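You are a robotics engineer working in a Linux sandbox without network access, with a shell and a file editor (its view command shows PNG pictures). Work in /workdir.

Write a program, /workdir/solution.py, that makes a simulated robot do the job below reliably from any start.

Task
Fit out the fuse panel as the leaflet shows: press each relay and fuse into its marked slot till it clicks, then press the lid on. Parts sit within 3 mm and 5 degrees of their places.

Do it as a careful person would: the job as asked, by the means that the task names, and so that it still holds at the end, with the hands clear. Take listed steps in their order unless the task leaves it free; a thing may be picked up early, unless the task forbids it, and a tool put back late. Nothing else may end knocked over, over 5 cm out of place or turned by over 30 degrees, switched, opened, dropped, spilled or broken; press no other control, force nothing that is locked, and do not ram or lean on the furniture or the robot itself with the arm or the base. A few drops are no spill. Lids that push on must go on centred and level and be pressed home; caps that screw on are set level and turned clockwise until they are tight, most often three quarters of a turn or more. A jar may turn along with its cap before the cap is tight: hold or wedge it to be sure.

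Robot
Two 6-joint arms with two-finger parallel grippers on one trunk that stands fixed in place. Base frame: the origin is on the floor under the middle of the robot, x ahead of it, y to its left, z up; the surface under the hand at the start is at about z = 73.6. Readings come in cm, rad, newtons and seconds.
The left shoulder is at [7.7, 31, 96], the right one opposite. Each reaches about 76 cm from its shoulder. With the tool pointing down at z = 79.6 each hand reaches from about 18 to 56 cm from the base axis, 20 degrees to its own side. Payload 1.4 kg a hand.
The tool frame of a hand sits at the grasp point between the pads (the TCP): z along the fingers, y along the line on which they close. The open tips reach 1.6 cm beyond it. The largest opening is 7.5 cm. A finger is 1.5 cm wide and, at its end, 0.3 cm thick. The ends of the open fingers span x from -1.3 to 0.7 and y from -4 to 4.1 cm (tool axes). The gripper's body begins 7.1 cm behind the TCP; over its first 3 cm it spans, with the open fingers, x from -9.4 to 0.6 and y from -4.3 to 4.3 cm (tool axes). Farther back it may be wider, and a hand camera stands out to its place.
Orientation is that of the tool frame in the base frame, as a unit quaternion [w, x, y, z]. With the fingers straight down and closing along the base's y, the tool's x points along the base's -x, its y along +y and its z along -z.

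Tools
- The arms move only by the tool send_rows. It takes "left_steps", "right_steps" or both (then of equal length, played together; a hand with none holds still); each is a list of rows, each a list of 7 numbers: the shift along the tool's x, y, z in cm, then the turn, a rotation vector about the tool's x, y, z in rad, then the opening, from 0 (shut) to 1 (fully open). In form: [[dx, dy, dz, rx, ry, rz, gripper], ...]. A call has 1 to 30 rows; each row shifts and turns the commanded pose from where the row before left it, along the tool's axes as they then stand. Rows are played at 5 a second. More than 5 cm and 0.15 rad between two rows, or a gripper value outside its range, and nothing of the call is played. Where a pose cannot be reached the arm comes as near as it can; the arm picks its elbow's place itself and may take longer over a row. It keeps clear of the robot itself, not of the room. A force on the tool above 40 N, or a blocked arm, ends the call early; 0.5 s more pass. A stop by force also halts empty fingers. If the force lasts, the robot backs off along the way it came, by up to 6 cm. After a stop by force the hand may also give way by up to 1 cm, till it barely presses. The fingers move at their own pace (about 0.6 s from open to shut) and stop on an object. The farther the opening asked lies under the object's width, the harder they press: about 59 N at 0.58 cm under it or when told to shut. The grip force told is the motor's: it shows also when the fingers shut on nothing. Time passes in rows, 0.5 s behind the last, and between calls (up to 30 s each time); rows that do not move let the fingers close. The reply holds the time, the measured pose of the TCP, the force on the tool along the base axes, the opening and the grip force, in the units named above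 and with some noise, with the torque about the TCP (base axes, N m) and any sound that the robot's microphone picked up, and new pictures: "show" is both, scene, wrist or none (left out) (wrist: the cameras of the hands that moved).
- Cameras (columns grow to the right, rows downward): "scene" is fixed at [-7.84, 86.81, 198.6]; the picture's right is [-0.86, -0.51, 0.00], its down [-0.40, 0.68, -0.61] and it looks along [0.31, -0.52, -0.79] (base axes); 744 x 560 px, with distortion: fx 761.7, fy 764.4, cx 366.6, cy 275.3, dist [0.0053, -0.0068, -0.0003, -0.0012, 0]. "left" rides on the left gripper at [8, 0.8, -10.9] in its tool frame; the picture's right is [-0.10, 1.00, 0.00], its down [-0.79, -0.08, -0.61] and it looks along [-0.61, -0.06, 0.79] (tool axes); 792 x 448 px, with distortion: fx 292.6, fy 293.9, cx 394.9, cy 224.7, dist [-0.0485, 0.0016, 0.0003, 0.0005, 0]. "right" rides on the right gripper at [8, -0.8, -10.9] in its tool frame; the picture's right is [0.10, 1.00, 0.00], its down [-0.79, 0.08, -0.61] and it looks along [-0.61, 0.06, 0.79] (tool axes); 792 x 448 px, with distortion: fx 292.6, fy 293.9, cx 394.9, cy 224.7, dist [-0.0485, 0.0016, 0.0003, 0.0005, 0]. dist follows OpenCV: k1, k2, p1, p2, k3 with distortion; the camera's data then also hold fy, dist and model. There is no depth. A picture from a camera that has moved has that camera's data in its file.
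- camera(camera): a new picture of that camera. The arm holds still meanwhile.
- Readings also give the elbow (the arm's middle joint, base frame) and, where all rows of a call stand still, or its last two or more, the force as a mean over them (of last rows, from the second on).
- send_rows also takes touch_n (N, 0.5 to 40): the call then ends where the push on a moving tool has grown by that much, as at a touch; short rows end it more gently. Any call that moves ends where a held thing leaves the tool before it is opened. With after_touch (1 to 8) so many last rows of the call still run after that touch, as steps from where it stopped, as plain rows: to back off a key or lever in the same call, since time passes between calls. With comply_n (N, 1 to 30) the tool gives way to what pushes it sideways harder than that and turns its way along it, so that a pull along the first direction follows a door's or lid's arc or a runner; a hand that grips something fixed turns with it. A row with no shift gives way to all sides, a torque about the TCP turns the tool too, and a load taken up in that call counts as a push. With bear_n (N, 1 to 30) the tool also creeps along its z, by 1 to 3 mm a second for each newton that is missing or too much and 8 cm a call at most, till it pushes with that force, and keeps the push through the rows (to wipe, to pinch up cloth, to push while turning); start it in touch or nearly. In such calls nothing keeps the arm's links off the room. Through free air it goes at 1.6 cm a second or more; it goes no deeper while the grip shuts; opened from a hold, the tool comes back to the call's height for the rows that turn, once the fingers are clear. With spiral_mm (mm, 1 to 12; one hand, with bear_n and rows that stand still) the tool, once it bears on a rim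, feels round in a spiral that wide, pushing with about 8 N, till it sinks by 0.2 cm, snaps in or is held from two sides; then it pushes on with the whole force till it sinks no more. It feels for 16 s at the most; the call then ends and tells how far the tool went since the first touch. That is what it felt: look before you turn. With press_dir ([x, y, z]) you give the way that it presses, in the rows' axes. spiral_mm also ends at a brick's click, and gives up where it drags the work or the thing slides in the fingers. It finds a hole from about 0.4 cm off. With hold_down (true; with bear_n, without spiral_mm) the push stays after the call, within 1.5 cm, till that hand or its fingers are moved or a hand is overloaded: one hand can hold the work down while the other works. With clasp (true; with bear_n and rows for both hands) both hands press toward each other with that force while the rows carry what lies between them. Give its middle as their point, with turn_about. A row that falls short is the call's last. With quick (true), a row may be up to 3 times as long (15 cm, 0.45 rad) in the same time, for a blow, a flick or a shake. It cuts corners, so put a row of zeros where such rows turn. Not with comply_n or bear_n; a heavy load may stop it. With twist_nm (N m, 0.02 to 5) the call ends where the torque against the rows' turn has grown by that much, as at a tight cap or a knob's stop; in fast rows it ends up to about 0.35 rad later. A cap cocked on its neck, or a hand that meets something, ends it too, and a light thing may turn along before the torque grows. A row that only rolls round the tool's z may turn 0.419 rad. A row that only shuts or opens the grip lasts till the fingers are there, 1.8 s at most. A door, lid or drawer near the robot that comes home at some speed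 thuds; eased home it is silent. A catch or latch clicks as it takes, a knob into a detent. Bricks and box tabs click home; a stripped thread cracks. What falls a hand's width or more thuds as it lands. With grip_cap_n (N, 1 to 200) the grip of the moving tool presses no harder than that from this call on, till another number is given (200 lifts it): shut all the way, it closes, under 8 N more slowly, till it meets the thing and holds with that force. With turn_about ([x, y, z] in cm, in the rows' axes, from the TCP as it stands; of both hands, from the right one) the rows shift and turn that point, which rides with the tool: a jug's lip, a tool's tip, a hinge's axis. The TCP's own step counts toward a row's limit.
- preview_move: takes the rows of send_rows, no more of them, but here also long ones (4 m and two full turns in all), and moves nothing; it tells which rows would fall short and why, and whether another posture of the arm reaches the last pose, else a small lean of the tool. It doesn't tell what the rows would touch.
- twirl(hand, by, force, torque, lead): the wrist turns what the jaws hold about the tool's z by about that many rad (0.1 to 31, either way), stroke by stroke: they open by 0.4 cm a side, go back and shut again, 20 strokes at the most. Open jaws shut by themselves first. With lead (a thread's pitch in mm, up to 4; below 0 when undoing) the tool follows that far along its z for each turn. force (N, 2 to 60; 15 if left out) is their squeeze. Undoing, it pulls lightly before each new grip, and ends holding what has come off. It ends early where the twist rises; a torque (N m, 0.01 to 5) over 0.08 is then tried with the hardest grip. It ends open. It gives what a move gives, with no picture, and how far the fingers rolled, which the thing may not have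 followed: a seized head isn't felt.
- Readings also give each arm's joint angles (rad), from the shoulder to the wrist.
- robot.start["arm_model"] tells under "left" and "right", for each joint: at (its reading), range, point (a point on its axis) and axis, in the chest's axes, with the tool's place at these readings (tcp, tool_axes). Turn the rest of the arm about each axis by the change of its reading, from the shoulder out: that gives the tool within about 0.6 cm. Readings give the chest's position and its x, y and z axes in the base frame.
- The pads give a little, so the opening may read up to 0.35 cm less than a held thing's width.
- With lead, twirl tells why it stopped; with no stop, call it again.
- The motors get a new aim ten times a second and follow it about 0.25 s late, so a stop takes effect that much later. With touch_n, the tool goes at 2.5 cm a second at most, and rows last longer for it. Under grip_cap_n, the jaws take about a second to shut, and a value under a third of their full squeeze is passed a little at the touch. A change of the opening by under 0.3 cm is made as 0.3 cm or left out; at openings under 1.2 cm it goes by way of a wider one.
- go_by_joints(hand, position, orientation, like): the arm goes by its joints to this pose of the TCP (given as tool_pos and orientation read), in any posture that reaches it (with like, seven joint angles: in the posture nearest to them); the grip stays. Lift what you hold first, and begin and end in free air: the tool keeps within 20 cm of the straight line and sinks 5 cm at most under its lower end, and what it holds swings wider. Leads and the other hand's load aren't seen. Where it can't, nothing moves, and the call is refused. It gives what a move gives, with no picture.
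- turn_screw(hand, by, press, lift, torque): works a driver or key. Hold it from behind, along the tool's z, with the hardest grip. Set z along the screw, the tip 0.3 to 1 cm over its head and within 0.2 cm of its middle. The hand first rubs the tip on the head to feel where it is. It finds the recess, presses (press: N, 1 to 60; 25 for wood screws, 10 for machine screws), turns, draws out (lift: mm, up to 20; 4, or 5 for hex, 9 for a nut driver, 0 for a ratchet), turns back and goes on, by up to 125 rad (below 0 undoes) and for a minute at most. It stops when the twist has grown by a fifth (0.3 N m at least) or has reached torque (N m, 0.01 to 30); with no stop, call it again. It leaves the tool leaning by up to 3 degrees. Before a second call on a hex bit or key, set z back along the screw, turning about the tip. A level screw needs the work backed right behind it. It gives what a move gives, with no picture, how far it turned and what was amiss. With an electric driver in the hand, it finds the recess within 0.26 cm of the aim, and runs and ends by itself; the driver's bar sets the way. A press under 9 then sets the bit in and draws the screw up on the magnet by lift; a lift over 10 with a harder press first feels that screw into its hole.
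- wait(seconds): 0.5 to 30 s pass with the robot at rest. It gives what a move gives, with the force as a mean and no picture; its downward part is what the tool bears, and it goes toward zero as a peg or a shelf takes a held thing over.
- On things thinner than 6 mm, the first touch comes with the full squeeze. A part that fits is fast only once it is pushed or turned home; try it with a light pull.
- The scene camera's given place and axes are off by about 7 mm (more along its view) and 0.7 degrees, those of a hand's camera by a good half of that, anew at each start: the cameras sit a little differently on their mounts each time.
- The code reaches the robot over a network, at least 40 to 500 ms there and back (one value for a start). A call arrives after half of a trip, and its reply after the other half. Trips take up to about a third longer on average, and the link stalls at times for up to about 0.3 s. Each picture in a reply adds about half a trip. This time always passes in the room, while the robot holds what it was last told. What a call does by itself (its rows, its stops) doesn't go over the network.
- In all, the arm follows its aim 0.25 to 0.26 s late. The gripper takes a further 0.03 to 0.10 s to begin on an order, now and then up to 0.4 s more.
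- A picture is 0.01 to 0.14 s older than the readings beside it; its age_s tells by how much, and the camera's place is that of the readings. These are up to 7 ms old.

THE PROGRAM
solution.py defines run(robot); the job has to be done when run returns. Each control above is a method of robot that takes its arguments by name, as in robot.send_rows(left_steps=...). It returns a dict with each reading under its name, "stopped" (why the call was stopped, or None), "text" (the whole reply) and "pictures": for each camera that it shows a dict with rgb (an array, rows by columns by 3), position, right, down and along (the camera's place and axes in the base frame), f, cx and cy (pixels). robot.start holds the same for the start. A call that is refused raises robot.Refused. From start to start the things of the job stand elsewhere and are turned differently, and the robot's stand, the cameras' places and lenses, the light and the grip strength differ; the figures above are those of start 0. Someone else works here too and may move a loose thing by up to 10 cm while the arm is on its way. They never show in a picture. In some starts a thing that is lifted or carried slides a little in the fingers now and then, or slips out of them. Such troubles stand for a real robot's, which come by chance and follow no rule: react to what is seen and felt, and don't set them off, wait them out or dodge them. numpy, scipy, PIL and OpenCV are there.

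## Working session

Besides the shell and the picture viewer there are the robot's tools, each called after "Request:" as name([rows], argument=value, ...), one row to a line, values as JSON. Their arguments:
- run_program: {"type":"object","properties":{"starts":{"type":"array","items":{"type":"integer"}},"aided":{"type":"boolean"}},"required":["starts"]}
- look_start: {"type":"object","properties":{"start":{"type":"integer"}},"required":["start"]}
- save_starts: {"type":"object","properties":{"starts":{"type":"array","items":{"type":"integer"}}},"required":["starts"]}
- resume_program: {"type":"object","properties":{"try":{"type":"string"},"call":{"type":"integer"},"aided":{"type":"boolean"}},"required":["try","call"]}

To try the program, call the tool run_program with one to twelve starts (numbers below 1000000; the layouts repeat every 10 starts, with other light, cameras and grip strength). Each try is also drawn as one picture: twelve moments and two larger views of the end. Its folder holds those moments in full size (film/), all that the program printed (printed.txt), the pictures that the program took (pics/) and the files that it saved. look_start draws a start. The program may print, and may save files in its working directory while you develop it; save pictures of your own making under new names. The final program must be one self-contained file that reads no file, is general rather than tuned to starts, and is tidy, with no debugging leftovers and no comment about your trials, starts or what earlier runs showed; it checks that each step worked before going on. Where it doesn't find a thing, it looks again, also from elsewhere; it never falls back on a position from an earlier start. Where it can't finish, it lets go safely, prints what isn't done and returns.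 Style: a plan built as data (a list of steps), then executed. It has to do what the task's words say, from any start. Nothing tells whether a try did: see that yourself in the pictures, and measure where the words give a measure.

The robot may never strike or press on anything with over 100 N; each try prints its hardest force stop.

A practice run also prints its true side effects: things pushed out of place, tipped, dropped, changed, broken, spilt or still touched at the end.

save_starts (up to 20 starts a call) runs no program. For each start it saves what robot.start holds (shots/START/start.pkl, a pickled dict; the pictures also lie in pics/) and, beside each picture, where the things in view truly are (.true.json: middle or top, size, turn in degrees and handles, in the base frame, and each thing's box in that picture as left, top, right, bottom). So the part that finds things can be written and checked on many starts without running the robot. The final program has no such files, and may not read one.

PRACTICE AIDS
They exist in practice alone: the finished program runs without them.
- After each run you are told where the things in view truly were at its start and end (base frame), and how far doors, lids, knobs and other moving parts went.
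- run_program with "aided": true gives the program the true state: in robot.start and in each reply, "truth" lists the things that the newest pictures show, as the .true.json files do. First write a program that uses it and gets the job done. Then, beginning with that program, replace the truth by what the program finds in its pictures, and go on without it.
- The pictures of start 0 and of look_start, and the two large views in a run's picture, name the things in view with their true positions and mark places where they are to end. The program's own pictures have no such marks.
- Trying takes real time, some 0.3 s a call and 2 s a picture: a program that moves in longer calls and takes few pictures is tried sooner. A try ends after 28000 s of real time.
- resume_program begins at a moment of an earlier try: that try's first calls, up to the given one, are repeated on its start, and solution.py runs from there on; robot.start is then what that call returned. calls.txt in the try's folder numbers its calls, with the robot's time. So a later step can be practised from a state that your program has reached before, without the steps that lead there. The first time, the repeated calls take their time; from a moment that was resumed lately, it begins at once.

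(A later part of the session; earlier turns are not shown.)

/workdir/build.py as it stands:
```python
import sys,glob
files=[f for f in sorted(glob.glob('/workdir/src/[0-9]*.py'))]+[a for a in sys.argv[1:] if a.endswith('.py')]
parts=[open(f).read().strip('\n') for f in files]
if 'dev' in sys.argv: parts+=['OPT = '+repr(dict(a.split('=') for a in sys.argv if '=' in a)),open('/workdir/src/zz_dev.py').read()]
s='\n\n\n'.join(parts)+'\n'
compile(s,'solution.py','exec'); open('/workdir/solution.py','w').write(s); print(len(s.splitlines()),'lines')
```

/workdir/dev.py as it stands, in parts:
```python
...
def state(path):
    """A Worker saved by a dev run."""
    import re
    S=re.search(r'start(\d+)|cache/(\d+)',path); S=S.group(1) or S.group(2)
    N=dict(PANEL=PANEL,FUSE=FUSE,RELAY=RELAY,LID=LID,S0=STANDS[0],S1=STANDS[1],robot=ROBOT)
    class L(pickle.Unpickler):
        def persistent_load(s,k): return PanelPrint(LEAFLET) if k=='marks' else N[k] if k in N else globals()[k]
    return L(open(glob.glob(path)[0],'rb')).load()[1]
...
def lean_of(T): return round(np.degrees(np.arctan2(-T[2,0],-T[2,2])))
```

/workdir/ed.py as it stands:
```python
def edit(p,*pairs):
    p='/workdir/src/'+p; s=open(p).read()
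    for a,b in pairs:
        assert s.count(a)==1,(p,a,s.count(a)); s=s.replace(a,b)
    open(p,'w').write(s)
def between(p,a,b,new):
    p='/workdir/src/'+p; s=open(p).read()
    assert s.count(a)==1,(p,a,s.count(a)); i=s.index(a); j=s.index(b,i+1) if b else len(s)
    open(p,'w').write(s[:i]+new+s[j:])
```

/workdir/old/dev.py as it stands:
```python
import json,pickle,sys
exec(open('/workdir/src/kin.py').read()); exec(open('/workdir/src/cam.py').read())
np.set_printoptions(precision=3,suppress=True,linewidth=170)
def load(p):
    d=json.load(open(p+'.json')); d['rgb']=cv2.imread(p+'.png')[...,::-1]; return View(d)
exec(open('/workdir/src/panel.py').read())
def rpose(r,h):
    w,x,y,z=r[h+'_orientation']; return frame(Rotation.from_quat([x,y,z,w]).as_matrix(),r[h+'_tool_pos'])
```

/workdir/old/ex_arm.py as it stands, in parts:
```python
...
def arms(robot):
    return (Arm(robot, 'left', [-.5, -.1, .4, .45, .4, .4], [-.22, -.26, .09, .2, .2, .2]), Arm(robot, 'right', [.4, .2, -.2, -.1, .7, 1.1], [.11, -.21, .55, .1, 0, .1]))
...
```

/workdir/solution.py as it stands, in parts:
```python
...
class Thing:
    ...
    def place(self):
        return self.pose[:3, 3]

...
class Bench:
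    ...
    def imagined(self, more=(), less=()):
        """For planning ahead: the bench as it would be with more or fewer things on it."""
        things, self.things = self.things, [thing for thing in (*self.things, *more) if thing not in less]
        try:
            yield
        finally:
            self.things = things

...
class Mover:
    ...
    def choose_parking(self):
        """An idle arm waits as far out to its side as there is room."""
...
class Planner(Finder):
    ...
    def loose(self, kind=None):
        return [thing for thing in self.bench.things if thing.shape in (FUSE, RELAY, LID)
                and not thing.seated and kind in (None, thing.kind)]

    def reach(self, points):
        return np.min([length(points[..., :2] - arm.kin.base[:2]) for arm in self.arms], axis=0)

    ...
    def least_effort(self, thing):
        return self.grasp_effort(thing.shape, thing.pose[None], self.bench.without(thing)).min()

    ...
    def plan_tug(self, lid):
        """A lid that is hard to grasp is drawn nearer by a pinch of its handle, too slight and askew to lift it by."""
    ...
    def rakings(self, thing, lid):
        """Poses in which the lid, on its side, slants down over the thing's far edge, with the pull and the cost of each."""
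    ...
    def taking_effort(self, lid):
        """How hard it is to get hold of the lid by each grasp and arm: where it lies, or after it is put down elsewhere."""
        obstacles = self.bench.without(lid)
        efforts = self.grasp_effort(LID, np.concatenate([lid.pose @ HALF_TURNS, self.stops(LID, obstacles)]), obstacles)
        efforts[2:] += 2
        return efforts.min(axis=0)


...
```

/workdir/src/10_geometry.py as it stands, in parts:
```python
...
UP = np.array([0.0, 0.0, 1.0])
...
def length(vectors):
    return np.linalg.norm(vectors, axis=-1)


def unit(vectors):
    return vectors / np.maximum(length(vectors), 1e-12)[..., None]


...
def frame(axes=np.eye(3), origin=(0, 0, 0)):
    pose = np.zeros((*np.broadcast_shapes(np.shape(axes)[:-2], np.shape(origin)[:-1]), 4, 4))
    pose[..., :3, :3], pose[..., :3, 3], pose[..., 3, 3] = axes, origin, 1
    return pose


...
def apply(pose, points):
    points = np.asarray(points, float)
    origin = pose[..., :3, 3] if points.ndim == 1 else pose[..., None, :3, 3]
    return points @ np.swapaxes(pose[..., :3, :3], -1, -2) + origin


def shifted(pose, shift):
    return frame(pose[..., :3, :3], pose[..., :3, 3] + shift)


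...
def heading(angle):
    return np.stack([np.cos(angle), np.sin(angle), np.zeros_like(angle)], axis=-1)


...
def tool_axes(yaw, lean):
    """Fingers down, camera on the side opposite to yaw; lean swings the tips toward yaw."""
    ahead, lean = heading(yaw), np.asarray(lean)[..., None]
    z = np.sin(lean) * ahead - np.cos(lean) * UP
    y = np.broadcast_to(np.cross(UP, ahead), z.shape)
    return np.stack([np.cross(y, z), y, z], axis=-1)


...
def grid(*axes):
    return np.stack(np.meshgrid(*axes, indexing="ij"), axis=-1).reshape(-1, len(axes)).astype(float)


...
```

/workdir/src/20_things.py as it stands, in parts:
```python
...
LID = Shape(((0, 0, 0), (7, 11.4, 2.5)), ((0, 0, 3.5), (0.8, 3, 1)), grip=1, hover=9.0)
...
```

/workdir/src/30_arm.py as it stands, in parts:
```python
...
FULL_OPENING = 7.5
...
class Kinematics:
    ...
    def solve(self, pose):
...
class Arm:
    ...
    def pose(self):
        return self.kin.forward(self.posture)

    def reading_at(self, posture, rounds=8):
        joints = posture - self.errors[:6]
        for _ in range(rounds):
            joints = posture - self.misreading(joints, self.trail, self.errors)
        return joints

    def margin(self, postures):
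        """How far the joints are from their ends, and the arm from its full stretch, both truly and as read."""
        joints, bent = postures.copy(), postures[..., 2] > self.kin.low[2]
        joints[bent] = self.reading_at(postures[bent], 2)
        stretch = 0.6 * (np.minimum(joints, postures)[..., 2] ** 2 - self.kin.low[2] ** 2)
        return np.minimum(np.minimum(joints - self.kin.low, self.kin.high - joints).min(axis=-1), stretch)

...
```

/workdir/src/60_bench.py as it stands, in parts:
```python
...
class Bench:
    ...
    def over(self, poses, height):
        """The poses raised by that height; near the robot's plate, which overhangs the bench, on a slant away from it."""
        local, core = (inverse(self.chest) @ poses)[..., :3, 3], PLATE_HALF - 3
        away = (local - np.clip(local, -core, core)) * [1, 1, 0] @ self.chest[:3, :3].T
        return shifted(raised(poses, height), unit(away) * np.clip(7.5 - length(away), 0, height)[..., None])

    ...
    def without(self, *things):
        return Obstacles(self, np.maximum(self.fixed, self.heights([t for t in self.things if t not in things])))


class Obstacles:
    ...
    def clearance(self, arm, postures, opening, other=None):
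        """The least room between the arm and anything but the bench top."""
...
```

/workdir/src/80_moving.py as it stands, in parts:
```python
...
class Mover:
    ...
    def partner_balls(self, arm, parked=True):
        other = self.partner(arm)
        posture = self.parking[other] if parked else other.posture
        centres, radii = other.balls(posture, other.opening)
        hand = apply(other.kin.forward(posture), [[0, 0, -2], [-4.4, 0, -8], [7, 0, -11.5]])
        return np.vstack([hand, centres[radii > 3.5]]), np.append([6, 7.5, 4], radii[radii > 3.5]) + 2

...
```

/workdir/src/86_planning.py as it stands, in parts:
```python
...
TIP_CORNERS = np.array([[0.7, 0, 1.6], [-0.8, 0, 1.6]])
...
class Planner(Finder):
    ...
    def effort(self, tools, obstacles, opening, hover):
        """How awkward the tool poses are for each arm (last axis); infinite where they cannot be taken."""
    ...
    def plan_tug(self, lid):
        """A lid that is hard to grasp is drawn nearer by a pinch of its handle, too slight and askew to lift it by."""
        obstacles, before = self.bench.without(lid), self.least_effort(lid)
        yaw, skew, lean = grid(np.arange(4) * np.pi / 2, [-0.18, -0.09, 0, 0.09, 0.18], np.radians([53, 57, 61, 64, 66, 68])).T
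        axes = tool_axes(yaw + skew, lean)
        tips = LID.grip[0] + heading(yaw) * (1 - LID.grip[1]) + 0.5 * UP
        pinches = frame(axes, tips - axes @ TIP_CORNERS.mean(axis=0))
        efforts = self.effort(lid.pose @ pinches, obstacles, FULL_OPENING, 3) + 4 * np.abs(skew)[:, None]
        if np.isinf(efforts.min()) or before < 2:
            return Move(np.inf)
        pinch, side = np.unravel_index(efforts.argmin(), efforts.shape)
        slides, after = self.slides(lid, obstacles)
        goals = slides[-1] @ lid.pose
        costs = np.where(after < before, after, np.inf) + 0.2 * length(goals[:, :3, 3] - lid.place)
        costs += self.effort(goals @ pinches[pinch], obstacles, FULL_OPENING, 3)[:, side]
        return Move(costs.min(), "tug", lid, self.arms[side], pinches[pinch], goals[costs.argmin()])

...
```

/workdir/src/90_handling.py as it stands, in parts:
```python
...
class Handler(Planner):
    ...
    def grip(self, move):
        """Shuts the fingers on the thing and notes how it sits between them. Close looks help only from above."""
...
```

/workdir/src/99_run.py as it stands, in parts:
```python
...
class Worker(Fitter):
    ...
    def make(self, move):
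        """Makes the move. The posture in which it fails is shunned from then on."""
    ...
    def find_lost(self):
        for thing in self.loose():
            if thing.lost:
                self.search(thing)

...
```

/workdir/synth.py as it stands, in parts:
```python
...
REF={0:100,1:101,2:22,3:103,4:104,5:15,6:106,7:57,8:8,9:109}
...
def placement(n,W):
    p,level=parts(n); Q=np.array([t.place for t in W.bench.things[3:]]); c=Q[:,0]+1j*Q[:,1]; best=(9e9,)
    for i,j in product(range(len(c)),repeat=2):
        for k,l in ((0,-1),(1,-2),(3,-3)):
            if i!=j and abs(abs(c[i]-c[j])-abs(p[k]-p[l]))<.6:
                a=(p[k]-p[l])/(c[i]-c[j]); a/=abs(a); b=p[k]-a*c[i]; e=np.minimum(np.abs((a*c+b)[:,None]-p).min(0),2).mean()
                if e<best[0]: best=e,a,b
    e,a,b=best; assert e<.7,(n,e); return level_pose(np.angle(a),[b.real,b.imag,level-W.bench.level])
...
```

View /workdir/runs/046_start819537/film.png

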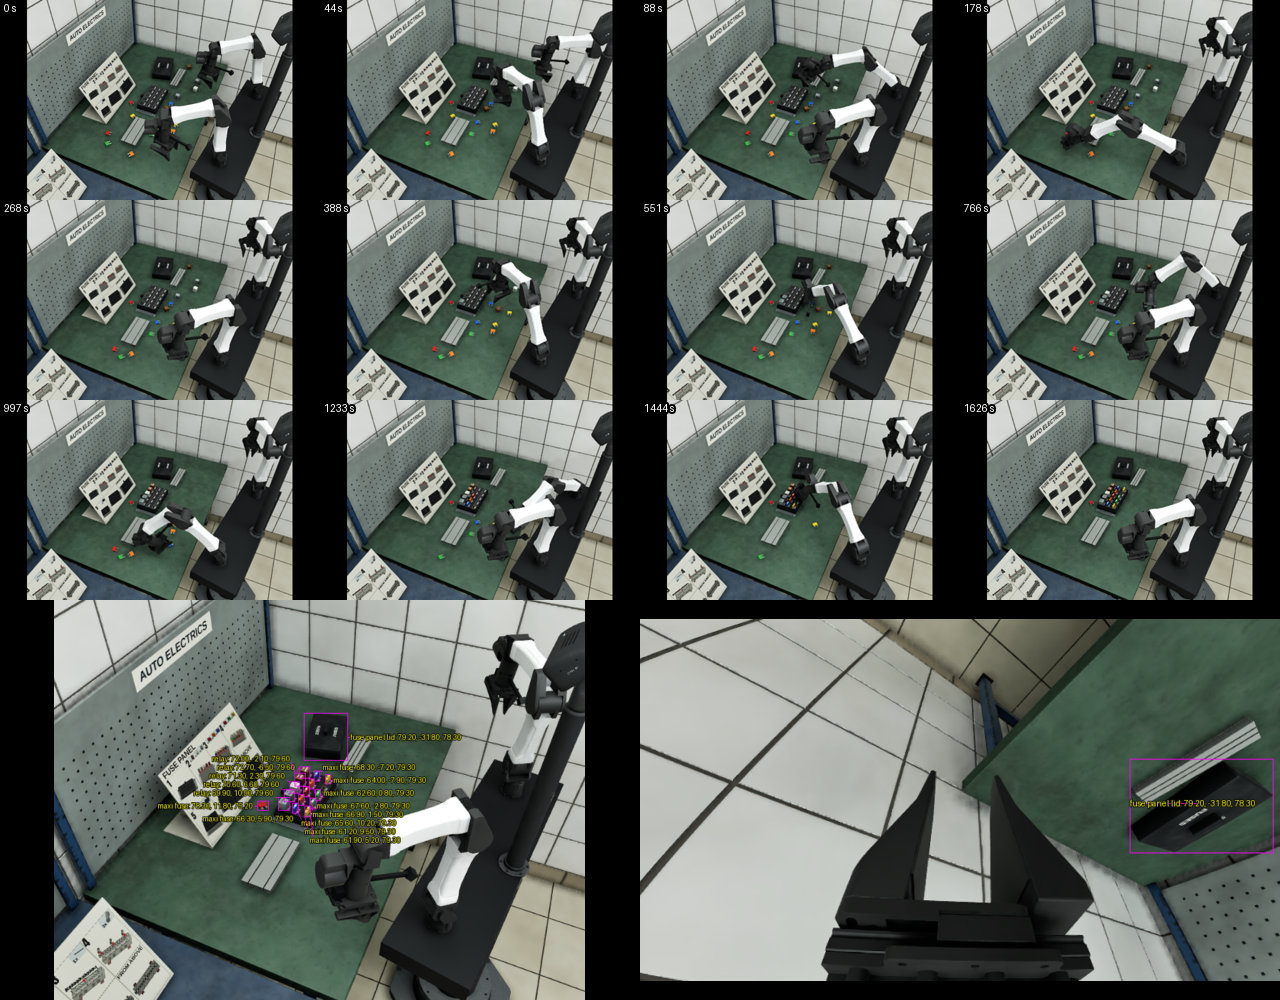

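```bash
cd /workdir && python3 build.py dev "steps=[4]" setbacks=30 cap=1500 && cat > /tmp/a.py <<'E'
from synth import *
for L,want in (7,57),(2,12),(1,1):
    R=state(f'cache/{REF[L]}.pkl'); ref=(placement(want,R)@R.panel.pose)[:2,3]
    print(L,[n for n in [*range(L,100,10),*range(200+L,260,10)] if length((placement(n,R)@R.panel.pose)[:2,3]-ref)<3])
E
python3 - < /tmp/a.py; sed -n 1,40p dev.py | cut -c1-200
```

```text
2383 lines
7 [57, 67, 247]
2 [12, 62, 82]
1 [1, 81, 221]
import os
os.environ['OMP_NUM_THREADS']=os.environ['OPENBLAS_NUM_THREADS']='1'
import json,pickle,sys,glob,time
from copy import copy
for f in sorted(glob.glob('/workdir/src/[0-9]*.py')): exec(compile(open(f).read(),f,'exec'))
np.set_printoptions(precision=2,suppress=True,linewidth=200)
def picture(p):
    d=json.load(open(p+'.json')); d['rgb']=cv2.imread(p+'.png')[...,::-1]; return d
class Fake:
    def __init__(s,start): s.start=start
def shot(n): return Fake(pickle.load(open(f'/workdir/shots/{n}/start.pkl','rb')))
def tile(ims,cols,out='/workdir/v/m.png'):
    h=max(i.shape[0] for i in ims);w=max(i.shape[1] for i in ims)
    M=np.zeros(((len(ims)+cols-1)//cols*h,cols*w,3),np.uint8)
    for k,i in enumerate(ims): M[k//cols*h:k//cols*h+i.shape[0],k%cols*w:k%cols*w+i.shape[1]]=np.clip(i if i.ndim==3 else i[...,None],0,255)
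    cv2.imwrite(out,M[...,::-1])
def load(run, cls=None):
    """Rebuilds the observer and all views of a run."""
    d=pickle.load(open(f'/workdir/runs/{run}/log.pkl','rb'))
    o=(cls or Observer)(Fake(d['start'])); o.d=d; o.run=run
    fs=sorted((f for f in glob.glob(f'/workdir/runs/{run}/pics/*.png') if 'scene' not in f),key=lambda f:(int(f.split('/')[-1].split('_')[0]),f))
    k=-1;last=None
    for rec in d['views']:
        if (rec['call'],rec['arm'])!=last:
            k+=1;last=rec['call'],rec['arm']
            pos=(d['calls'][rec['call']-1][1] if rec['call'] else d['start'])[rec['arm']+'_tool_pos']
            def ok(f):
                j=json.load(open(f[:-4]+'.json')); return rec['arm'] in f and length((camera_pose(j)@inverse(o.arms[rec['arm']=='right'].nominal_mount))[:3,3]-pos)<.1
            while k<len(fs) and not ok(fs[k]): k+=1
        rec['file']=fs[k][:-4] if k<len(fs) else None
    return o
def view(o,rec,own=True):
    a=o.arms[rec['arm']=='right']; a.trail=rec['trail']; a.width=rec['width']
    if own and len(rec['errors'])==len(USUAL_ERRORS): a.adopt(rec['errors'])
    v=View(picture(rec['file']),a); v.call=rec['call']; v.rec=rec
    return v
def truth(o,upto=None):
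    T={}
    for r in [o.d['start']]+[c[1] for c in o.d['calls'][:upto]]:
        for t in r.get('truth',[]): T[(t['name'],*t['centre'])]=t
```

Request:
run_program(starts=[819537,67,247,62,82,81,221])

```text
start 819537: the program ran to its end; ended at 481 s after 146 calls; force stops 0; side effects: none; picture: runs/047_start819537/film.png
truly, at the start (base frame, cm): relay middle [54.0, -10.2, 76.2], turned 97.0 degrees; relay middle [49.1, -32.9, 76.2], turned 173.0 degrees; relay middle [47.4, -24.4, 76.2], turned 0.0 degrees; relay middle [62.6, -45.4, 76.2], turned -142.0 degrees; relay middle [53.9, 4.0, 76.2], turned -126.0 degrees; maxi fuse middle [53.4, 16.8, 75.2], turned 148.0 degrees; maxi fuse middle [53.3, 46.3, 75.2], turned -29.0 degrees; maxi fuse middle [74.5, 41.3, 75.2], turned 107.0 degrees; maxi fuse middle [41.1, 18.3, 75.2], turned 20.0 degrees; maxi fuse middle [54.6, -2.1, 75.2], turned 26.0 degrees; maxi fuse middle [69.9, 21.4, 75.2], turned 74.0 degrees; maxi fuse middle [51.0, 27.2, 75.2], turned 117.0 degrees; maxi fuse middle [69.6, 47.4, 75.2], turned 157.0 degrees; maxi fuse middle [78.3, 11.8, 75.2], turned 62.0 degrees; maxi fuse middle [42.4, 12.7, 75.2], turned 58.0 degrees; fuse panel lid middle [79.2, -31.8, 78.3], turned -67.0 degrees
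truly, at the end (base frame, cm): relay middle [49.1, -32.9, 76.2], turned 173.0 degrees; relay middle [47.4, -24.4, 76.2], turned 0.0 degrees; relay middle [62.6, -45.4, 76.2], turned -142.0 degrees; relay middle [53.9, 4.0, 76.2], turned -126.0 degrees; maxi fuse middle [53.4, 16.8, 75.2], turned 148.0 degrees; maxi fuse middle [53.3, 46.3, 75.2], turned -29.0 degrees; maxi fuse middle [66.6, 46.0, 75.2], turned 108.0 degrees; maxi fuse middle [41.1, 18.3, 75.2], turned 20.0 degrees; maxi fuse middle [51.0, 27.2, 75.2], turned 117.0 degrees; maxi fuse middle [61.2, 50.3, 75.2], turned -18.0 degrees; maxi fuse middle [66.3, 17.6, 75.2], turned 46.0 degrees; maxi fuse middle [42.4, 12.7, 75.2], turned 58.0 degrees; fuse panel lid middle [36.0, 36.0, 78.3], turned -50.0 degrees; fuse stand middle [60.8, 30.9, 75.7], turned -81.0 degrees; fuse panel leaflet middle [93.2, 17.0, 88.1], turned -82.0 degrees
Setback: the 30 A is not where it was.

start 67: the program ran to its end; ended at 249 s after 74 calls; force stops 0; side effects: none; picture: runs/047_start67/film.png
truly, at the start (base frame, cm): relay middle [54.0, -10.2, 76.0], turned 97.0 degrees; relay middle [49.1, -32.9, 76.0], turned 173.0 degrees; relay middle [47.4, -24.4, 76.0], turned 0.0 degrees; relay middle [62.6, -45.4, 76.0], turned -142.0 degrees; relay middle [53.9, 4.0, 76.0], turned -126.0 degrees; maxi fuse middle [53.4, 16.8, 75.1], turned 148.0 degrees; maxi fuse middle [53.3, 46.3, 75.1], turned -29.0 degrees; maxi fuse middle [74.5, 41.3, 75.1], turned 107.0 degrees; maxi fuse middle [41.1, 18.3, 75.1], turned 20.0 degrees; maxi fuse middle [54.6, -2.1, 75.1], turned 26.0 degrees; maxi fuse middle [69.9, 21.4, 75.1], turned 74.0 degrees; maxi fuse middle [51.0, 27.2, 75.1], turned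 117.0 degrees; maxi fuse middle [69.6, 47.4, 75.1], turned 157.0 degrees; maxi fuse middle [78.3, 11.8, 75.1], turned 62.0 degrees; maxi fuse middle [42.4, 12.7, 75.1], turned 58.0 degrees; fuse panel lid middle [79.2, -31.8, 78.1], turned -67.0 degrees
truly, at the end (base frame, cm): relay middle [54.0, -10.2, 76.0], turned 97.0 degrees; relay middle [49.1, -32.9, 76.0], turned 173.0 degrees; relay middle [47.4, -24.4, 76.0], turned 0.0 degrees; relay middle [62.6, -45.4, 76.0], turned -142.0 degrees; relay middle [53.9, 4.0, 76.0], turned -126.0 degrees; maxi fuse middle [53.4, 16.8, 75.1], turned 148.0 degrees; maxi fuse middle [53.3, 46.3, 75.1], turned -29.0 degrees; maxi fuse middle [63.1, 48.5, 75.1], turned 103.0 degrees; maxi fuse middle [41.1, 18.3, 75.1], turned 20.0 degrees; maxi fuse middle [54.6, -2.1, 75.1], turned 26.0 degrees; maxi fuse middle [39.6, -1.5, 75.1], turned 24.0 degrees; maxi fuse middle [51.0, 27.2, 75.1], turned 117.0 degrees; maxi fuse middle [56.4, 51.1, 75.1], turned 157.0 degrees; maxi fuse middle [78.3, 11.8, 75.1], turned 62.0 degrees; maxi fuse middle [42.4, 12.7, 75.1], turned 58.0 degrees; fuse panel lid middle [79.2, -31.8, 78.1], turned -67.0 degrees

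start 247: the program ran to its end; ended at 453 s after 141 calls; force stops 0; side effects: none; picture: runs/047_start247/film.png
truly, at the start (base frame, cm): relay middle [54.0, -10.3, 76.1], turned 97.0 degrees; relay middle [49.1, -32.9, 76.1], turned 173.0 degrees; relay middle [47.4, -24.4, 76.1], turned 0.0 degrees; relay middle [62.6, -45.5, 76.1], turned -142.0 degrees; relay middle [53.9, 4.0, 76.1], turned -126.0 degrees; maxi fuse middle [53.4, 16.8, 75.1], turned 148.0 degrees; maxi fuse middle [53.4, 46.3, 75.1], turned -29.0 degrees; maxi fuse middle [74.5, 41.2, 75.1], turned 107.0 degrees; maxi fuse middle [41.1, 18.3, 75.1], turned 20.0 degrees; maxi fuse middle [54.6, -2.1, 75.1], turned 26.0 degrees; maxi fuse middle [69.9, 21.4, 75.1], turned 74.0 degrees; maxi fuse middle [51.1, 27.2, 75.1], turned 117.0 degrees; maxi fuse middle [69.7, 47.4, 75.1], turned 157.0 degrees; maxi fuse middle [78.3, 11.8, 75.1], turned 62.0 degrees; maxi fuse middle [42.4, 12.7, 75.1], turned 58.0 degrees; fuse panel lid middle [79.2, -31.8, 78.2], turned -67.0 degrees
truly, at the end (base frame, cm): relay middle [54.0, -10.3, 76.1], turned 97.0 degrees; relay middle [49.1, -32.9, 76.1], turned 173.0 degrees; relay middle [47.4, -24.4, 76.1], turned 0.0 degrees; relay middle [62.6, -45.5, 76.1], turned -142.0 degrees; relay middle [53.9, 4.0, 76.1], turned -126.0 degrees; maxi fuse middle [53.4, 16.8, 75.1], turned 148.0 degrees; maxi fuse middle [53.4, 46.3, 75.1], turned -29.0 degrees; maxi fuse middle [41.1, 18.3, 75.1], turned 20.0 degrees; maxi fuse middle [54.6, -2.1, 75.1], turned 26.0 degrees; maxi fuse middle [39.6, -1.4, 75.1], turned 25.0 degrees; maxi fuse middle [51.1, 27.2, 75.1], turned 117.0 degrees; maxi fuse middle [57.4, 50.7, 75.1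], turned 158.0 degrees; maxi fuse middle [66.8, 18.7, 75.1], turned 46.0 degrees; maxi fuse middle [42.4, 12.7, 75.1], turned 58.0 degrees; fuse panel lid middle [36.2, 35.8, 78.2], turned -48.0 degrees; fuse stand middle [60.8, 30.9, 75.6], turned -81.0 degrees
Setback: the 50 A is not where it was.

start 62: the program ran to its end; ended at 1172 s after 390 calls; force stops 0; side effects: none; picture: runs/047_start62/film.png
truly, at the start (base frame, cm): relay middle [45.0, -19.6, 76.3], turned -12.0 degrees; relay middle [63.4, -12.4, 76.6], turned -88.0 degrees; relay middle [46.3, -29.2, 76.3], turned -85.0 degrees; relay middle [50.6, 3.6, 76.3], turned 49.0 degrees; relay middle [47.3, -3.3, 76.3], turned -63.0 degrees; maxi fuse middle [82.2, -4.0, 75.3], turned -4.0 degrees; maxi fuse middle [69.7, 19.4, 75.3], turned 167.0 degrees; maxi fuse middle [85.7, 32.3, 75.3], turned -97.0 degrees; maxi fuse middle [76.1, 27.5, 75.3], turned 154.0 degrees; maxi fuse middle [52.7, 11.6, 75.3], turned 102.0 degrees; maxi fuse middle [41.7, 10.3, 75.3], turned 3.0 degrees; maxi fuse middle [78.4, 14.1, 75.3], turned -16.0 degrees; maxi fuse middle [56.0, 19.4, 75.3], turned 96.0 degrees; maxi fuse middle [76.0, 22.1, 75.3], turned 175.0 degrees; maxi fuse middle [41.9, 44.1, 75.3], turned -27.0 degrees; fuse panel lid middle [79.0, -29.8, 78.4], turned 96.0 degrees
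truly, at the end (base frame, cm): relay middle [45.0, -19.6, 76.3], turned -12.0 degrees; relay middle [63.4, -12.4, 76.6], turned -88.0 degrees; relay middle [46.3, -29.2, 76.3], turned -85.0 degrees; relay middle [50.6, 3.6, 76.3], turned 49.0 degrees; relay middle [47.3, -3.3, 76.3], turned -63.0 degrees; maxi fuse middle [67.0, -28.0, 76.5], turned -33.0 degrees; maxi fuse middle [62.4, 17.9, 75.3], turned -158.0 degrees; maxi fuse middle [71.9, 35.1, 75.3], turned -111.0 degrees; maxi fuse middle [53.7, 51.4, 75.3], turned 159.0 degrees; maxi fuse middle [52.7, 11.6, 75.3], turned 102.0 degrees; maxi fuse middle [41.7, 10.3, 75.3], turned 3.0 degrees; maxi fuse middle [60.0, 49.8, 75.3], turned -40.0 degrees; maxi fuse middle [56.0, 19.4, 75.3], turned 96.0 degrees; maxi fuse middle [52.3, 43.0, 75.3], turned -152.0 degrees; maxi fuse middle [41.9, 44.1, 75.3], turned -27.0 degrees; fuse panel lid middle [41.9, 25.8, 78.4], turned -138.0 degrees
Setback: the 40 A is not where it was.
Setback: the 50 A is not where it was.
Setback: the 50 A is not where it was.
Setback: the lid has slid in the fingers.
Setback: the 30 A is not where it was.
Setback: the lid has slid in the fingers.
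Setback: the 60 A is not where it was.
Setback: the 60 A is not where it was.

start 82: the program ran to its end; ended at 1004 s after 354 calls; force stops 0; side effects: none; picture: runs/047_start82/film.png
truly, at the start (base frame, cm): relay middle [45.0, -19.6, 76.2], turned -12.0 degrees; relay middle [63.4, -12.4, 76.5], turned -88.0 degrees; relay middle [46.3, -29.2, 76.2], turned -85.0 degrees; relay middle [50.6, 3.6, 76.2], turned 49.0 degrees; relay middle [47.3, -3.3, 76.2], turned -63.0 degrees; maxi fuse middle [82.2, -4.0, 75.3], turned -4.0 degrees; maxi fuse middle [69.7, 19.4, 75.3], turned 167.0 degrees; maxi fuse middle [85.7, 32.3, 75.3], turned -97.0 degrees; maxi fuse middle [76.1, 27.5, 75.3], turned 154.0 degrees; maxi fuse middle [52.7, 11.6, 75.3], turned 102.0 degrees; maxi fuse middle [41.7, 10.3, 75.3], turned 3.0 degrees; maxi fuse middle [78.4, 14.1, 75.3], turned -16.0 degrees; maxi fuse middle [56.0, 19.4, 75.3], turned 96.0 degrees; maxi fuse middle [76.0, 22.1, 75.3], turned 175.0 degrees; maxi fuse middle [41.9, 44.1, 75.3], turned -27.0 degrees; fuse panel lid middle [79.0, -29.8, 78.3], turned 96.0 degrees
truly, at the end (base frame, cm): relay middle [45.0, -19.6, 76.2], turned -12.0 degrees; relay middle [63.4, -12.4, 76.5], turned -88.0 degrees; relay middle [46.3, -29.2, 76.2], turned -85.0 degrees; relay middle [50.6, 3.6, 76.2], turned 49.0 degrees; relay middle [47.3, -3.3, 76.2], turned -63.0 degrees; maxi fuse middle [65.7, -20.3, 75.3], turned -30.0 degrees; maxi fuse middle [61.2, 18.0, 75.3], turned -162.0 degrees; maxi fuse middle [71.9, 35.5, 75.3], turned -101.0 degrees; maxi fuse middle [52.1, 56.0, 75.3], turned 149.0 degrees; maxi fuse middle [52.7, 11.6, 75.3], turned 102.0 degrees; maxi fuse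 middle [41.7, 10.3, 75.3], turned 3.0 degrees; maxi fuse middle [60.1, 48.6, 75.3], turned -61.0 degrees; maxi fuse middle [56.0, 19.4, 75.3], turned 96.0 degrees; maxi fuse middle [54.1, 48.7, 75.3], turned 176.0 degrees; maxi fuse middle [41.9, 44.1, 75.3], turned -27.0 degrees; fuse panel lid middle [39.9, 27.6, 78.3], turned 65.0 degrees
Setback: the 40 A is not where it was.
Setback: the 40 A is not where it was.
Setback: the 50 A is not where it was.
Setback: the 40 A is not where it was.
Setback: the lid has slid in the fingers.
Setback: the 30 A is not where it was.

start 81: the program ran to its end; ended at 1075 s after 306 calls; force stops 1, the hardest at 40 N; side effects: none; picture: runs/047_start81/film.png
truly, at the start (base frame, cm): relay middle [41.9, -23.2, 76.1], turned 117.0 degrees; relay middle [34.1, -53.5, 76.1], turned 109.0 degrees; relay middle [9.1, -54.3, 76.1], turned 167.0 degrees; relay middle [36.1, -30.8, 76.1], turned -131.0 degrees; relay middle [33.9, -45.2, 76.1], turned -164.0 degrees; maxi fuse middle [66.8, -0.4, 75.1], turned -131.0 degrees; maxi fuse middle [66.3, -45.6, 75.1], turned -47.0 degrees; maxi fuse middle [90.4, -4.1, 75.1], turned 13.0 degrees; maxi fuse middle [83.6, -34.4, 75.1], turned 57.0 degrees; maxi fuse middle [77.6, -30.6, 75.1], turned -31.0 degrees; maxi fuse middle [55.4, -14.6, 75.1], turned -114.0 degrees; maxi fuse middle [82.3, -5.7, 75.1], turned -125.0 degrees; maxi fuse middle [47.7, -8.2, 75.1], turned -133.0 degrees; maxi fuse middle [49.0, -22.7, 75.1], turned 112.0 degrees; maxi fuse middle [63.3, -6.5, 75.1], turned 125.0 degrees; fuse panel lid middle [24.9, -70.9, 78.2], turned 42.0 degrees
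truly, at the end (base frame, cm): relay middle [41.9, -23.2, 76.1], turned 117.0 degrees; relay middle [34.1, -53.5, 76.1], turned 109.0 degrees; relay middle [9.1, -54.3, 76.1], turned 167.0 degrees; relay middle [36.1, -30.8, 76.1], turned -131.0 degrees; relay middle [33.9, -45.2, 76.1], turned -164.0 degrees; maxi fuse middle [38.4, -12.4, 75.1], turned -135.0 degrees; maxi fuse middle [49.5, -50.4, 75.1], turned -46.0 degrees; maxi fuse middle [56.3, -20.2, 75.1], turned 27.0 degrees; maxi fuse middle [31.8, -19.8, 75.1], turned 180.0 degrees; maxi fuse middle [60.4, -45.0, 75.1], turned -50.0 degrees; maxi fuse middle [55.4, -14.6, 75.1], turned -114.0 degrees; maxi fuse middle [42.7, -4.3, 75.1], turned -123.0 degrees; maxi fuse middle [47.7, -8.2, 75.1], turned -133.0 degrees; maxi fuse middle [49.0, -22.7, 75.1], turned 112.0 degrees; maxi fuse middle [27.9, -14.5, 75.1], turned -174.0 degrees; fuse panel lid middle [24.7, -70.6, 78.2], turned 41.0 degrees
Setback: the right arm stopped: stopped in row 2 (right hand): the force on the tool passed its limit at 40 N (the readings are from after the stop); the commanded pose is now the measured one.
Setback: the 40 A is not where it was.
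Setback: the lid has slid in the fingers.
Setback: the 40 A is not where it was.
Setback: the 60 A is not where it was.

start 221: the program ran to its end; ended at 1000 s after 288 calls; force stops 0; side effects: none; picture: runs/047_start221/film.png
truly, at the start (base frame, cm): relay middle [41.9, -23.2, 76.0], turned 117.0 degrees; relay middle [34.1, -53.5, 76.0], turned 109.0 degrees; relay middle [9.1, -54.3, 76.0], turned 167.0 degrees; relay middle [36.1, -30.8, 76.0], turned -131.0 degrees; relay middle [33.9, -45.2, 76.0], turned -164.0 degrees; maxi fuse middle [66.8, -0.4, 75.1], turned -131.0 degrees; maxi fuse middle [66.2, -45.6, 75.1], turned -47.0 degrees; maxi fuse middle [90.4, -4.1, 75.1], turned 13.0 degrees; maxi fuse middle [83.6, -34.4, 75.1], turned 57.0 degrees; maxi fuse middle [77.6, -30.6, 75.1], turned -31.0 degrees; maxi fuse middle [55.4, -14.6, 75.1], turned -114.0 degrees; maxi fuse middle [82.3, -5.8, 75.1], turned -125.0 degrees; maxi fuse middle [47.7, -8.2, 75.1], turned -133.0 degrees; maxi fuse middle [49.0, -22.7, 75.1], turned 112.0 degrees; maxi fuse middle [63.3, -6.5, 75.1], turned 125.0 degrees; fuse panel lid middle [24.9, -70.9, 78.1], turned 42.0 degrees
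truly, at the end (base frame, cm): relay middle [41.9, -23.2, 76.0], turned 117.0 degrees; relay middle [34.1, -53.5, 76.0], turned 109.0 degrees; relay middle [9.1, -54.3, 76.0], turned 167.0 degrees; relay middle [36.1, -30.8, 76.0], turned -131.0 degrees; relay middle [33.9, -45.2, 76.0], turned -164.0 degrees; maxi fuse middle [61.4, -16.7, 75.1], turned -134.0 degrees; maxi fuse middle [52.9, -49.3, 75.1], turned -46.0 degrees; maxi fuse middle [53.7, -10.6, 75.1], turned 5.0 degrees; maxi fuse middle [31.8, -20.4, 75.1], turned -180.0 degrees; maxi fuse middle [57.2, -46.5, 75.1], turned -55.0 degrees; maxi fuse middle [55.4, -14.6, 75.1], turned -114.0 degrees; maxi fuse middle [47.6, -0.1, 75.1], turned -2.0 degrees; maxi fuse middle [47.7, -8.2, 75.1], turned -133.0 degrees; maxi fuse middle [49.0, -22.7, 75.1], turned 112.0 degrees; maxi fuse middle [29.9, -12.6, 75.1], turned -171.0 degrees; fuse panel lid middle [24.9, -71.2, 78.1], turned 44.0 degrees
Setback: the 60 A is not where it was.
Setback: the lid has slid in the fingers.
Setback: the lid has slid in the fingers.
```

```bash
cd /workdir && cp old/final_b.py solution.py; grep -E "MOVE|SETBACK" runs/047_start67/log.txt | cut -c1-150; cat > /tmp/a.py <<'E'
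from dev import *
for S in 67,247,819537,57:
    o=state(f'cache/{S}.pkl'); o.choose_parking()
    for t in o.bench.things: t.lost=False
    part=min(o.loose(),key=lambda t:length(t.place[:2]-[78.3,11.8])); lid=o.loose('lid')[0]
    print(S,len(o.bench.things),part.kind,part.place,'lid',lid.place,'level',round(o.bench.level,2),'reach',round(o.reach(part.place),1),round(o.reach(lid.place),1))
    near=[t for t in o.loose() if t.small and t is not part and length(t.place-part.place)<14]
    with o.bench.imagined(less=near):
        poses,pulls,costs=o.rakings(part,lid)
        print('  rakings',len(costs),np.isfinite(costs).sum(),costs.min(initial=np.inf),'lid effort',o.least_effort(lid),'tug',o.plan_tug(lid).cost, 'taking',np.isfinite(o.taking_effort(lid)).sum(0))
E
python3 - < /tmp/a.py
```

```text
[40 169s] MOVE drag 30 A left 8.6 lean 20 20  [69.51 47.87 75.2 ] [55.98 51.49 75.2 ] rest 0
[50 198s] MOVE drag 50 A left 8.7 lean 25 25 X [74.79 41.38 75.2 ] [62.67 48.38 75.2 ] rest 0
[60 223s] MOVE carry 20 A left 5.6 lean 40 40  [70.38 21.23 75.2 ] [40.  -2.  75.2] rest 0
67 19 50 A [78.73 11.61 75.2 ] lid [ 79.   -31.7   77.25] level 74.75 reach 75.0 73.0
  rakings 1390 695 28.91163562890284 lid effort inf tug inf taking [52 48]
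247 19 50 A [78.78 11.42 75.26] lid [ 78.81 -31.92  77.31] level 74.81 reach 75.1 72.8
  rakings 1522 761 27.620898333388265 lid effort inf tug 4.628637666727437 taking [52 52]
819537 19 50 A [78.81 11.54 75.37] lid [ 78.87 -31.77  77.42] level 74.92 reach 75.1 72.9
  rakings 1636 818 27.634459951199506 lid effort inf tug 4.860627893212688 taking [52 46]
57 19 50 A [78.8  11.37 75.24] lid [ 78.66 -31.96  77.29] level 74.79 reach 75.1 72.7
  rakings 1804 886 27.59079265030923 lid effort inf tug 4.888993906242526 taking [52 46]
```

```bash
cd /workdir && cat > /tmp/a.py <<'E'
from dev import *
for S in 67,247,819537,57,62,82,19,14:
    o=state(f'cache/{S}.pkl'); o.choose_parking(); lid=o.loose('lid')[0]; obs=o.bench.without(lid); arm=o.arms[1]
    def pinches(skews,leans,depth,up):
        yaw, skew, lean = grid(np.arange(4) * np.pi / 2, skews, np.radians(leans)).T
        axes = tool_axes(yaw + skew, lean)
        tips = LID.grip[0] + heading(yaw) * (depth - LID.grip[1]) + up * UP
        return frame(axes, tips - axes @ TIP_CORNERS.mean(axis=0)),yaw,skew,lean
    P,yaw,skew,lean=pinches([-.18,-.09,0,.09,.18],[53,57,61,64,66,68],1,.5)
    T=lid.pose@P; post=arm.kin.solve(o.bench.over(T[:,None],np.array([0,3]))); m=arm.margin(post); room=obs.clearance(arm,post,FULL_OPENING,o.partner_balls(arm)).min(1)
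    e=o.effort(T,obs,FULL_OPENING,3)
    print(S,'feasible',np.isfinite(e).sum(0),'reach',round(o.reach(lid.place),1),'tug',o.plan_tug(lid).cost)
    for i in np.argsort(-m.min(1))[:3 if S in(67,247) else 1]: print('   yaw',round(np.degrees(yaw[i])),skew[i],round(np.degrees(lean[i])),'margin',m[i].round(3).tolist(),'room',room[i].round(1),post[i,0],arm.reading_at(post[i,0]))
print(arm.kin.low,arm.kin.high)
E
python3 - < /tmp/a.py
```

```text
67 feasible [0 0] reach 73.0 tug inf
   yaw 0 -0.18 68 margin [0.091, 0.089] room -0.7 [-0.09  1.33  0.54  0.1   0.3  -0.12] [-0.09  1.39  0.41  0.2   0.29 -0.12]
   yaw 0 -0.18 66 margin [0.048, 0.043] room -0.2 [-0.09  1.34  0.47  0.19  0.29 -0.13] [-0.09  1.42  0.32  0.29  0.28 -0.13]
   yaw 0 -0.09 68 margin [0.043, 0.04] room -0.7 [-0.11  1.36  0.46  0.17  0.4  -0.17] [-0.11  1.44  0.31  0.27  0.39 -0.17]
247 feasible [0 1] reach 72.8 tug 4.628637666727437
   yaw 0 -0.18 68 margin [0.092, 0.09] room -0.7 [-0.09  1.31  0.57  0.09  0.29 -0.12] [-0.09  1.38  0.42  0.2   0.28 -0.12]
   yaw 0 -0.18 66 margin [0.06, 0.055] room -0.2 [-0.09  1.33  0.5   0.18  0.28 -0.13] [-0.09  1.4   0.35  0.28  0.28 -0.13]
   yaw 0 -0.09 68 margin [0.056, 0.053] room -0.7 [-0.11  1.35  0.49  0.15  0.39 -0.17] [-0.11  1.42  0.34  0.26  0.39 -0.17]
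819537 feasible [0 1] reach 72.9 tug 4.860627893212688
   yaw 0 -0.18 68 margin [0.108, 0.105] room -0.7 [-0.09  1.31  0.57  0.1   0.29 -0.12] [-0.09  1.37  0.44  0.19  0.28 -0.12]
57 feasible [0 1] reach 72.7 tug 4.888993906242526
   yaw 0 -0.18 68 margin [0.106, 0.103] room -0.7 [-0.09  1.3   0.6   0.08  0.28 -0.12] [-0.09  1.37  0.44  0.18  0.28 -0.11]
62 feasible [ 0 14] reach 72.6 tug 2.1895742539070486
   yaw 0 -0.09 68 margin [0.269, 0.265] room -0.4 [ 0.    1.25  0.69  0.02  0.01 -0.  ] [-0.01  1.2   0.79 -0.09  0.04 -0.01]
82 feasible [ 0 12] reach 72.4 tug 2.196064927880557
   yaw 0 -0.09 68 margin [0.279, 0.275] room -0.6 [ 0.    1.25  0.7   0.01  0.01 -0.01] [-0.01  1.19  0.81 -0.11  0.04 -0.01]
19 feasible [0 8] reach 73.3 tug 2.7130952394142724
   yaw 270 -0.18 68 margin [0.152, 0.15] room 5.3 [ 0.03  1.27  0.67  0.05  0.41 -0.18] [ 0.02  1.34  0.52  0.16  0.43 -0.23]
14 feasible [0 7] reach 72.9 tug 2.4915082738162657
   yaw 0 -0.18 68 margin [0.16, 0.16] room 1.7 [ 0.2   1.33  0.55  0.09  0.29 -0.12] [ 0.21  1.34  0.54  0.09  0.28 -0.13]
[-2.58 -1.54  0.15 -1.3  -1.54 -2.06] [3.02 2.06 2.81 1.78 1.54 2.06]
```

```bash
cd /workdir && cat > /tmp/a.py <<'E'
from ed import *
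edit('86_planning.py',
('''        yaw, skew, lean = grid(np.arange(4) * np.pi / 2, [-0.18, -0.09, 0, 0.09, 0.18], np.radians([53, 57, 61, 64, 66, 68])).T
        axes = tool_axes(yaw + skew, lean)
        tips = LID.grip[0] + heading(yaw) * (1 - LID.grip[1]) + 0.5 * UP
''','''        leans = np.radians([53, 57, 61, 64, 65, 66, 67, 68])
        yaw, skew, lean, lift = grid(np.arange(4) * np.pi / 2, np.linspace(-0.18, 0.18, 5), leans, [0, 0.2, 0.45, 0.7]).T
        axes = tool_axes(yaw + skew, lean)
        tips = LID.grip[0] + heading(yaw) * (1 - LID.grip[1]) + np.outer(0.5 + lift, UP)
'''),
('''FULL_OPENING, 3) + 4 * np.abs(skew)[:, None]''','''FULL_OPENING, 3) + 4 * (np.abs(skew) + lift)[:, None]'''))
E
python3 - < /tmp/a.py; cat > /tmp/a.py <<'E'
from dev import *
for S in 67,247,819537,57,62,19,14,20:
    o=state(f'cache/{S}.pkl'); o.choose_parking(); lid=o.loose('lid')[0]; P=lid.pose; out=[]
    for d in 0,.3,.6,.9,1.2:
        lid.pose=shifted(P,d*unit((P[:3,3]-o.arms[1].kin.base)*[1,1,0])); m=o.plan_tug(lid)
        if np.isinf(m.cost): out.append(f'+{d}: none'); continue
        T=lid.pose@m.grasp
        out.append(f'+{d}: lean {np.degrees(np.arctan2(-T[2,0],-T[2,2])):.0f} up {apply(m.grasp,TIP_CORNERS.mean(0))[2]-3.5:.2f} go {length(m.goal[:3,3]-lid.place):.1f}')
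    print(S,' | '.join(out))
E
python3 - < /tmp/a.py
```

```text
67 +0: lean 65 up 0.50 go 4.5 | +0.3: lean 67 up 0.95 go 7.0 | +0.6: lean 68 up 1.20 go 7.0 | +0.9: lean 68 up 1.20 go 4.5 | +1.2: none
247 +0: lean 65 up 0.50 go 4.5 | +0.3: lean 66 up 0.70 go 7.0 | +0.6: lean 67 up 0.95 go 4.5 | +0.9: lean 68 up 1.20 go 4.5 | +1.2: none
819537 +0: lean 65 up 0.50 go 2.5 | +0.3: lean 66 up 0.70 go 7.0 | +0.6: lean 67 up 0.95 go 7.0 | +0.9: lean 68 up 1.20 go 4.5 | +1.2: none
57 +0: lean 65 up 0.50 go 2.5 | +0.3: lean 65 up 0.50 go 7.0 | +0.6: lean 66 up 0.70 go 7.0 | +0.9: lean 67 up 0.95 go 7.0 | +1.2: lean 68 up 1.20 go 10.0
62 +0: lean 64 up 0.50 go 7.0 | +0.3: lean 64 up 0.50 go 7.0 | +0.6: lean 64 up 0.50 go 7.0 | +0.9: lean 65 up 0.50 go 10.0 | +1.2: lean 67 up 0.50 go 10.0
19 +0: lean 68 up 0.50 go 14.0 | +0.3: lean 68 up 0.50 go 14.0 | +0.6: lean 68 up 0.50 go 14.0 | +0.9: lean 68 up 0.50 go 14.0 | +1.2: lean 68 up 0.50 go 14.0
14 +0: lean 67 up 0.50 go 10.0 | +0.3: lean 68 up 0.50 go 10.0 | +0.6: lean 68 up 0.50 go 10.0 | +0.9: lean 68 up 0.50 go 10.0 | +1.2: lean 68 up 0.50 go 10.0
20 +0: lean 67 up 0.50 go 7.0 | +0.3: lean 68 up 0.50 go 7.0 | +0.6: lean 68 up 0.50 go 7.0 | +0.9: lean 68 up 0.50 go 7.0 | +1.2: lean 68 up 0.50 go 7.0
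```

```bash
cd /workdir; cat > ex32.py <<'E'
def experiment(W):
    lid = W.loose('lid')[0]; P = lid.pose; S = os.getcwd().split('start')[-1]
    d = {'67': .7, '247': .9, '819537': .6, '57': 1.2}[S] * unit((P[:3, 3] - W.arms[1].kin.base) * [1, 1, 0])
    lid.pose = shifted(P, d); m = W.plan_tug(lid); lid.pose = P; m.goal = shifted(m.goal, -d)
    print('up', round(apply(m.grasp, TIP_CORNERS.mean(0))[2] - 3.5, 2), 'lean', lean_of(P @ m.grasp), 'goal', m.goal[:2, 3])
    W.make(m); W.find_lost(); print('found', lid.place, 'effort', W.least_effort(lid))
E
python3 build.py dev cache=1 ex32.py
```

```text
2392 lines
```

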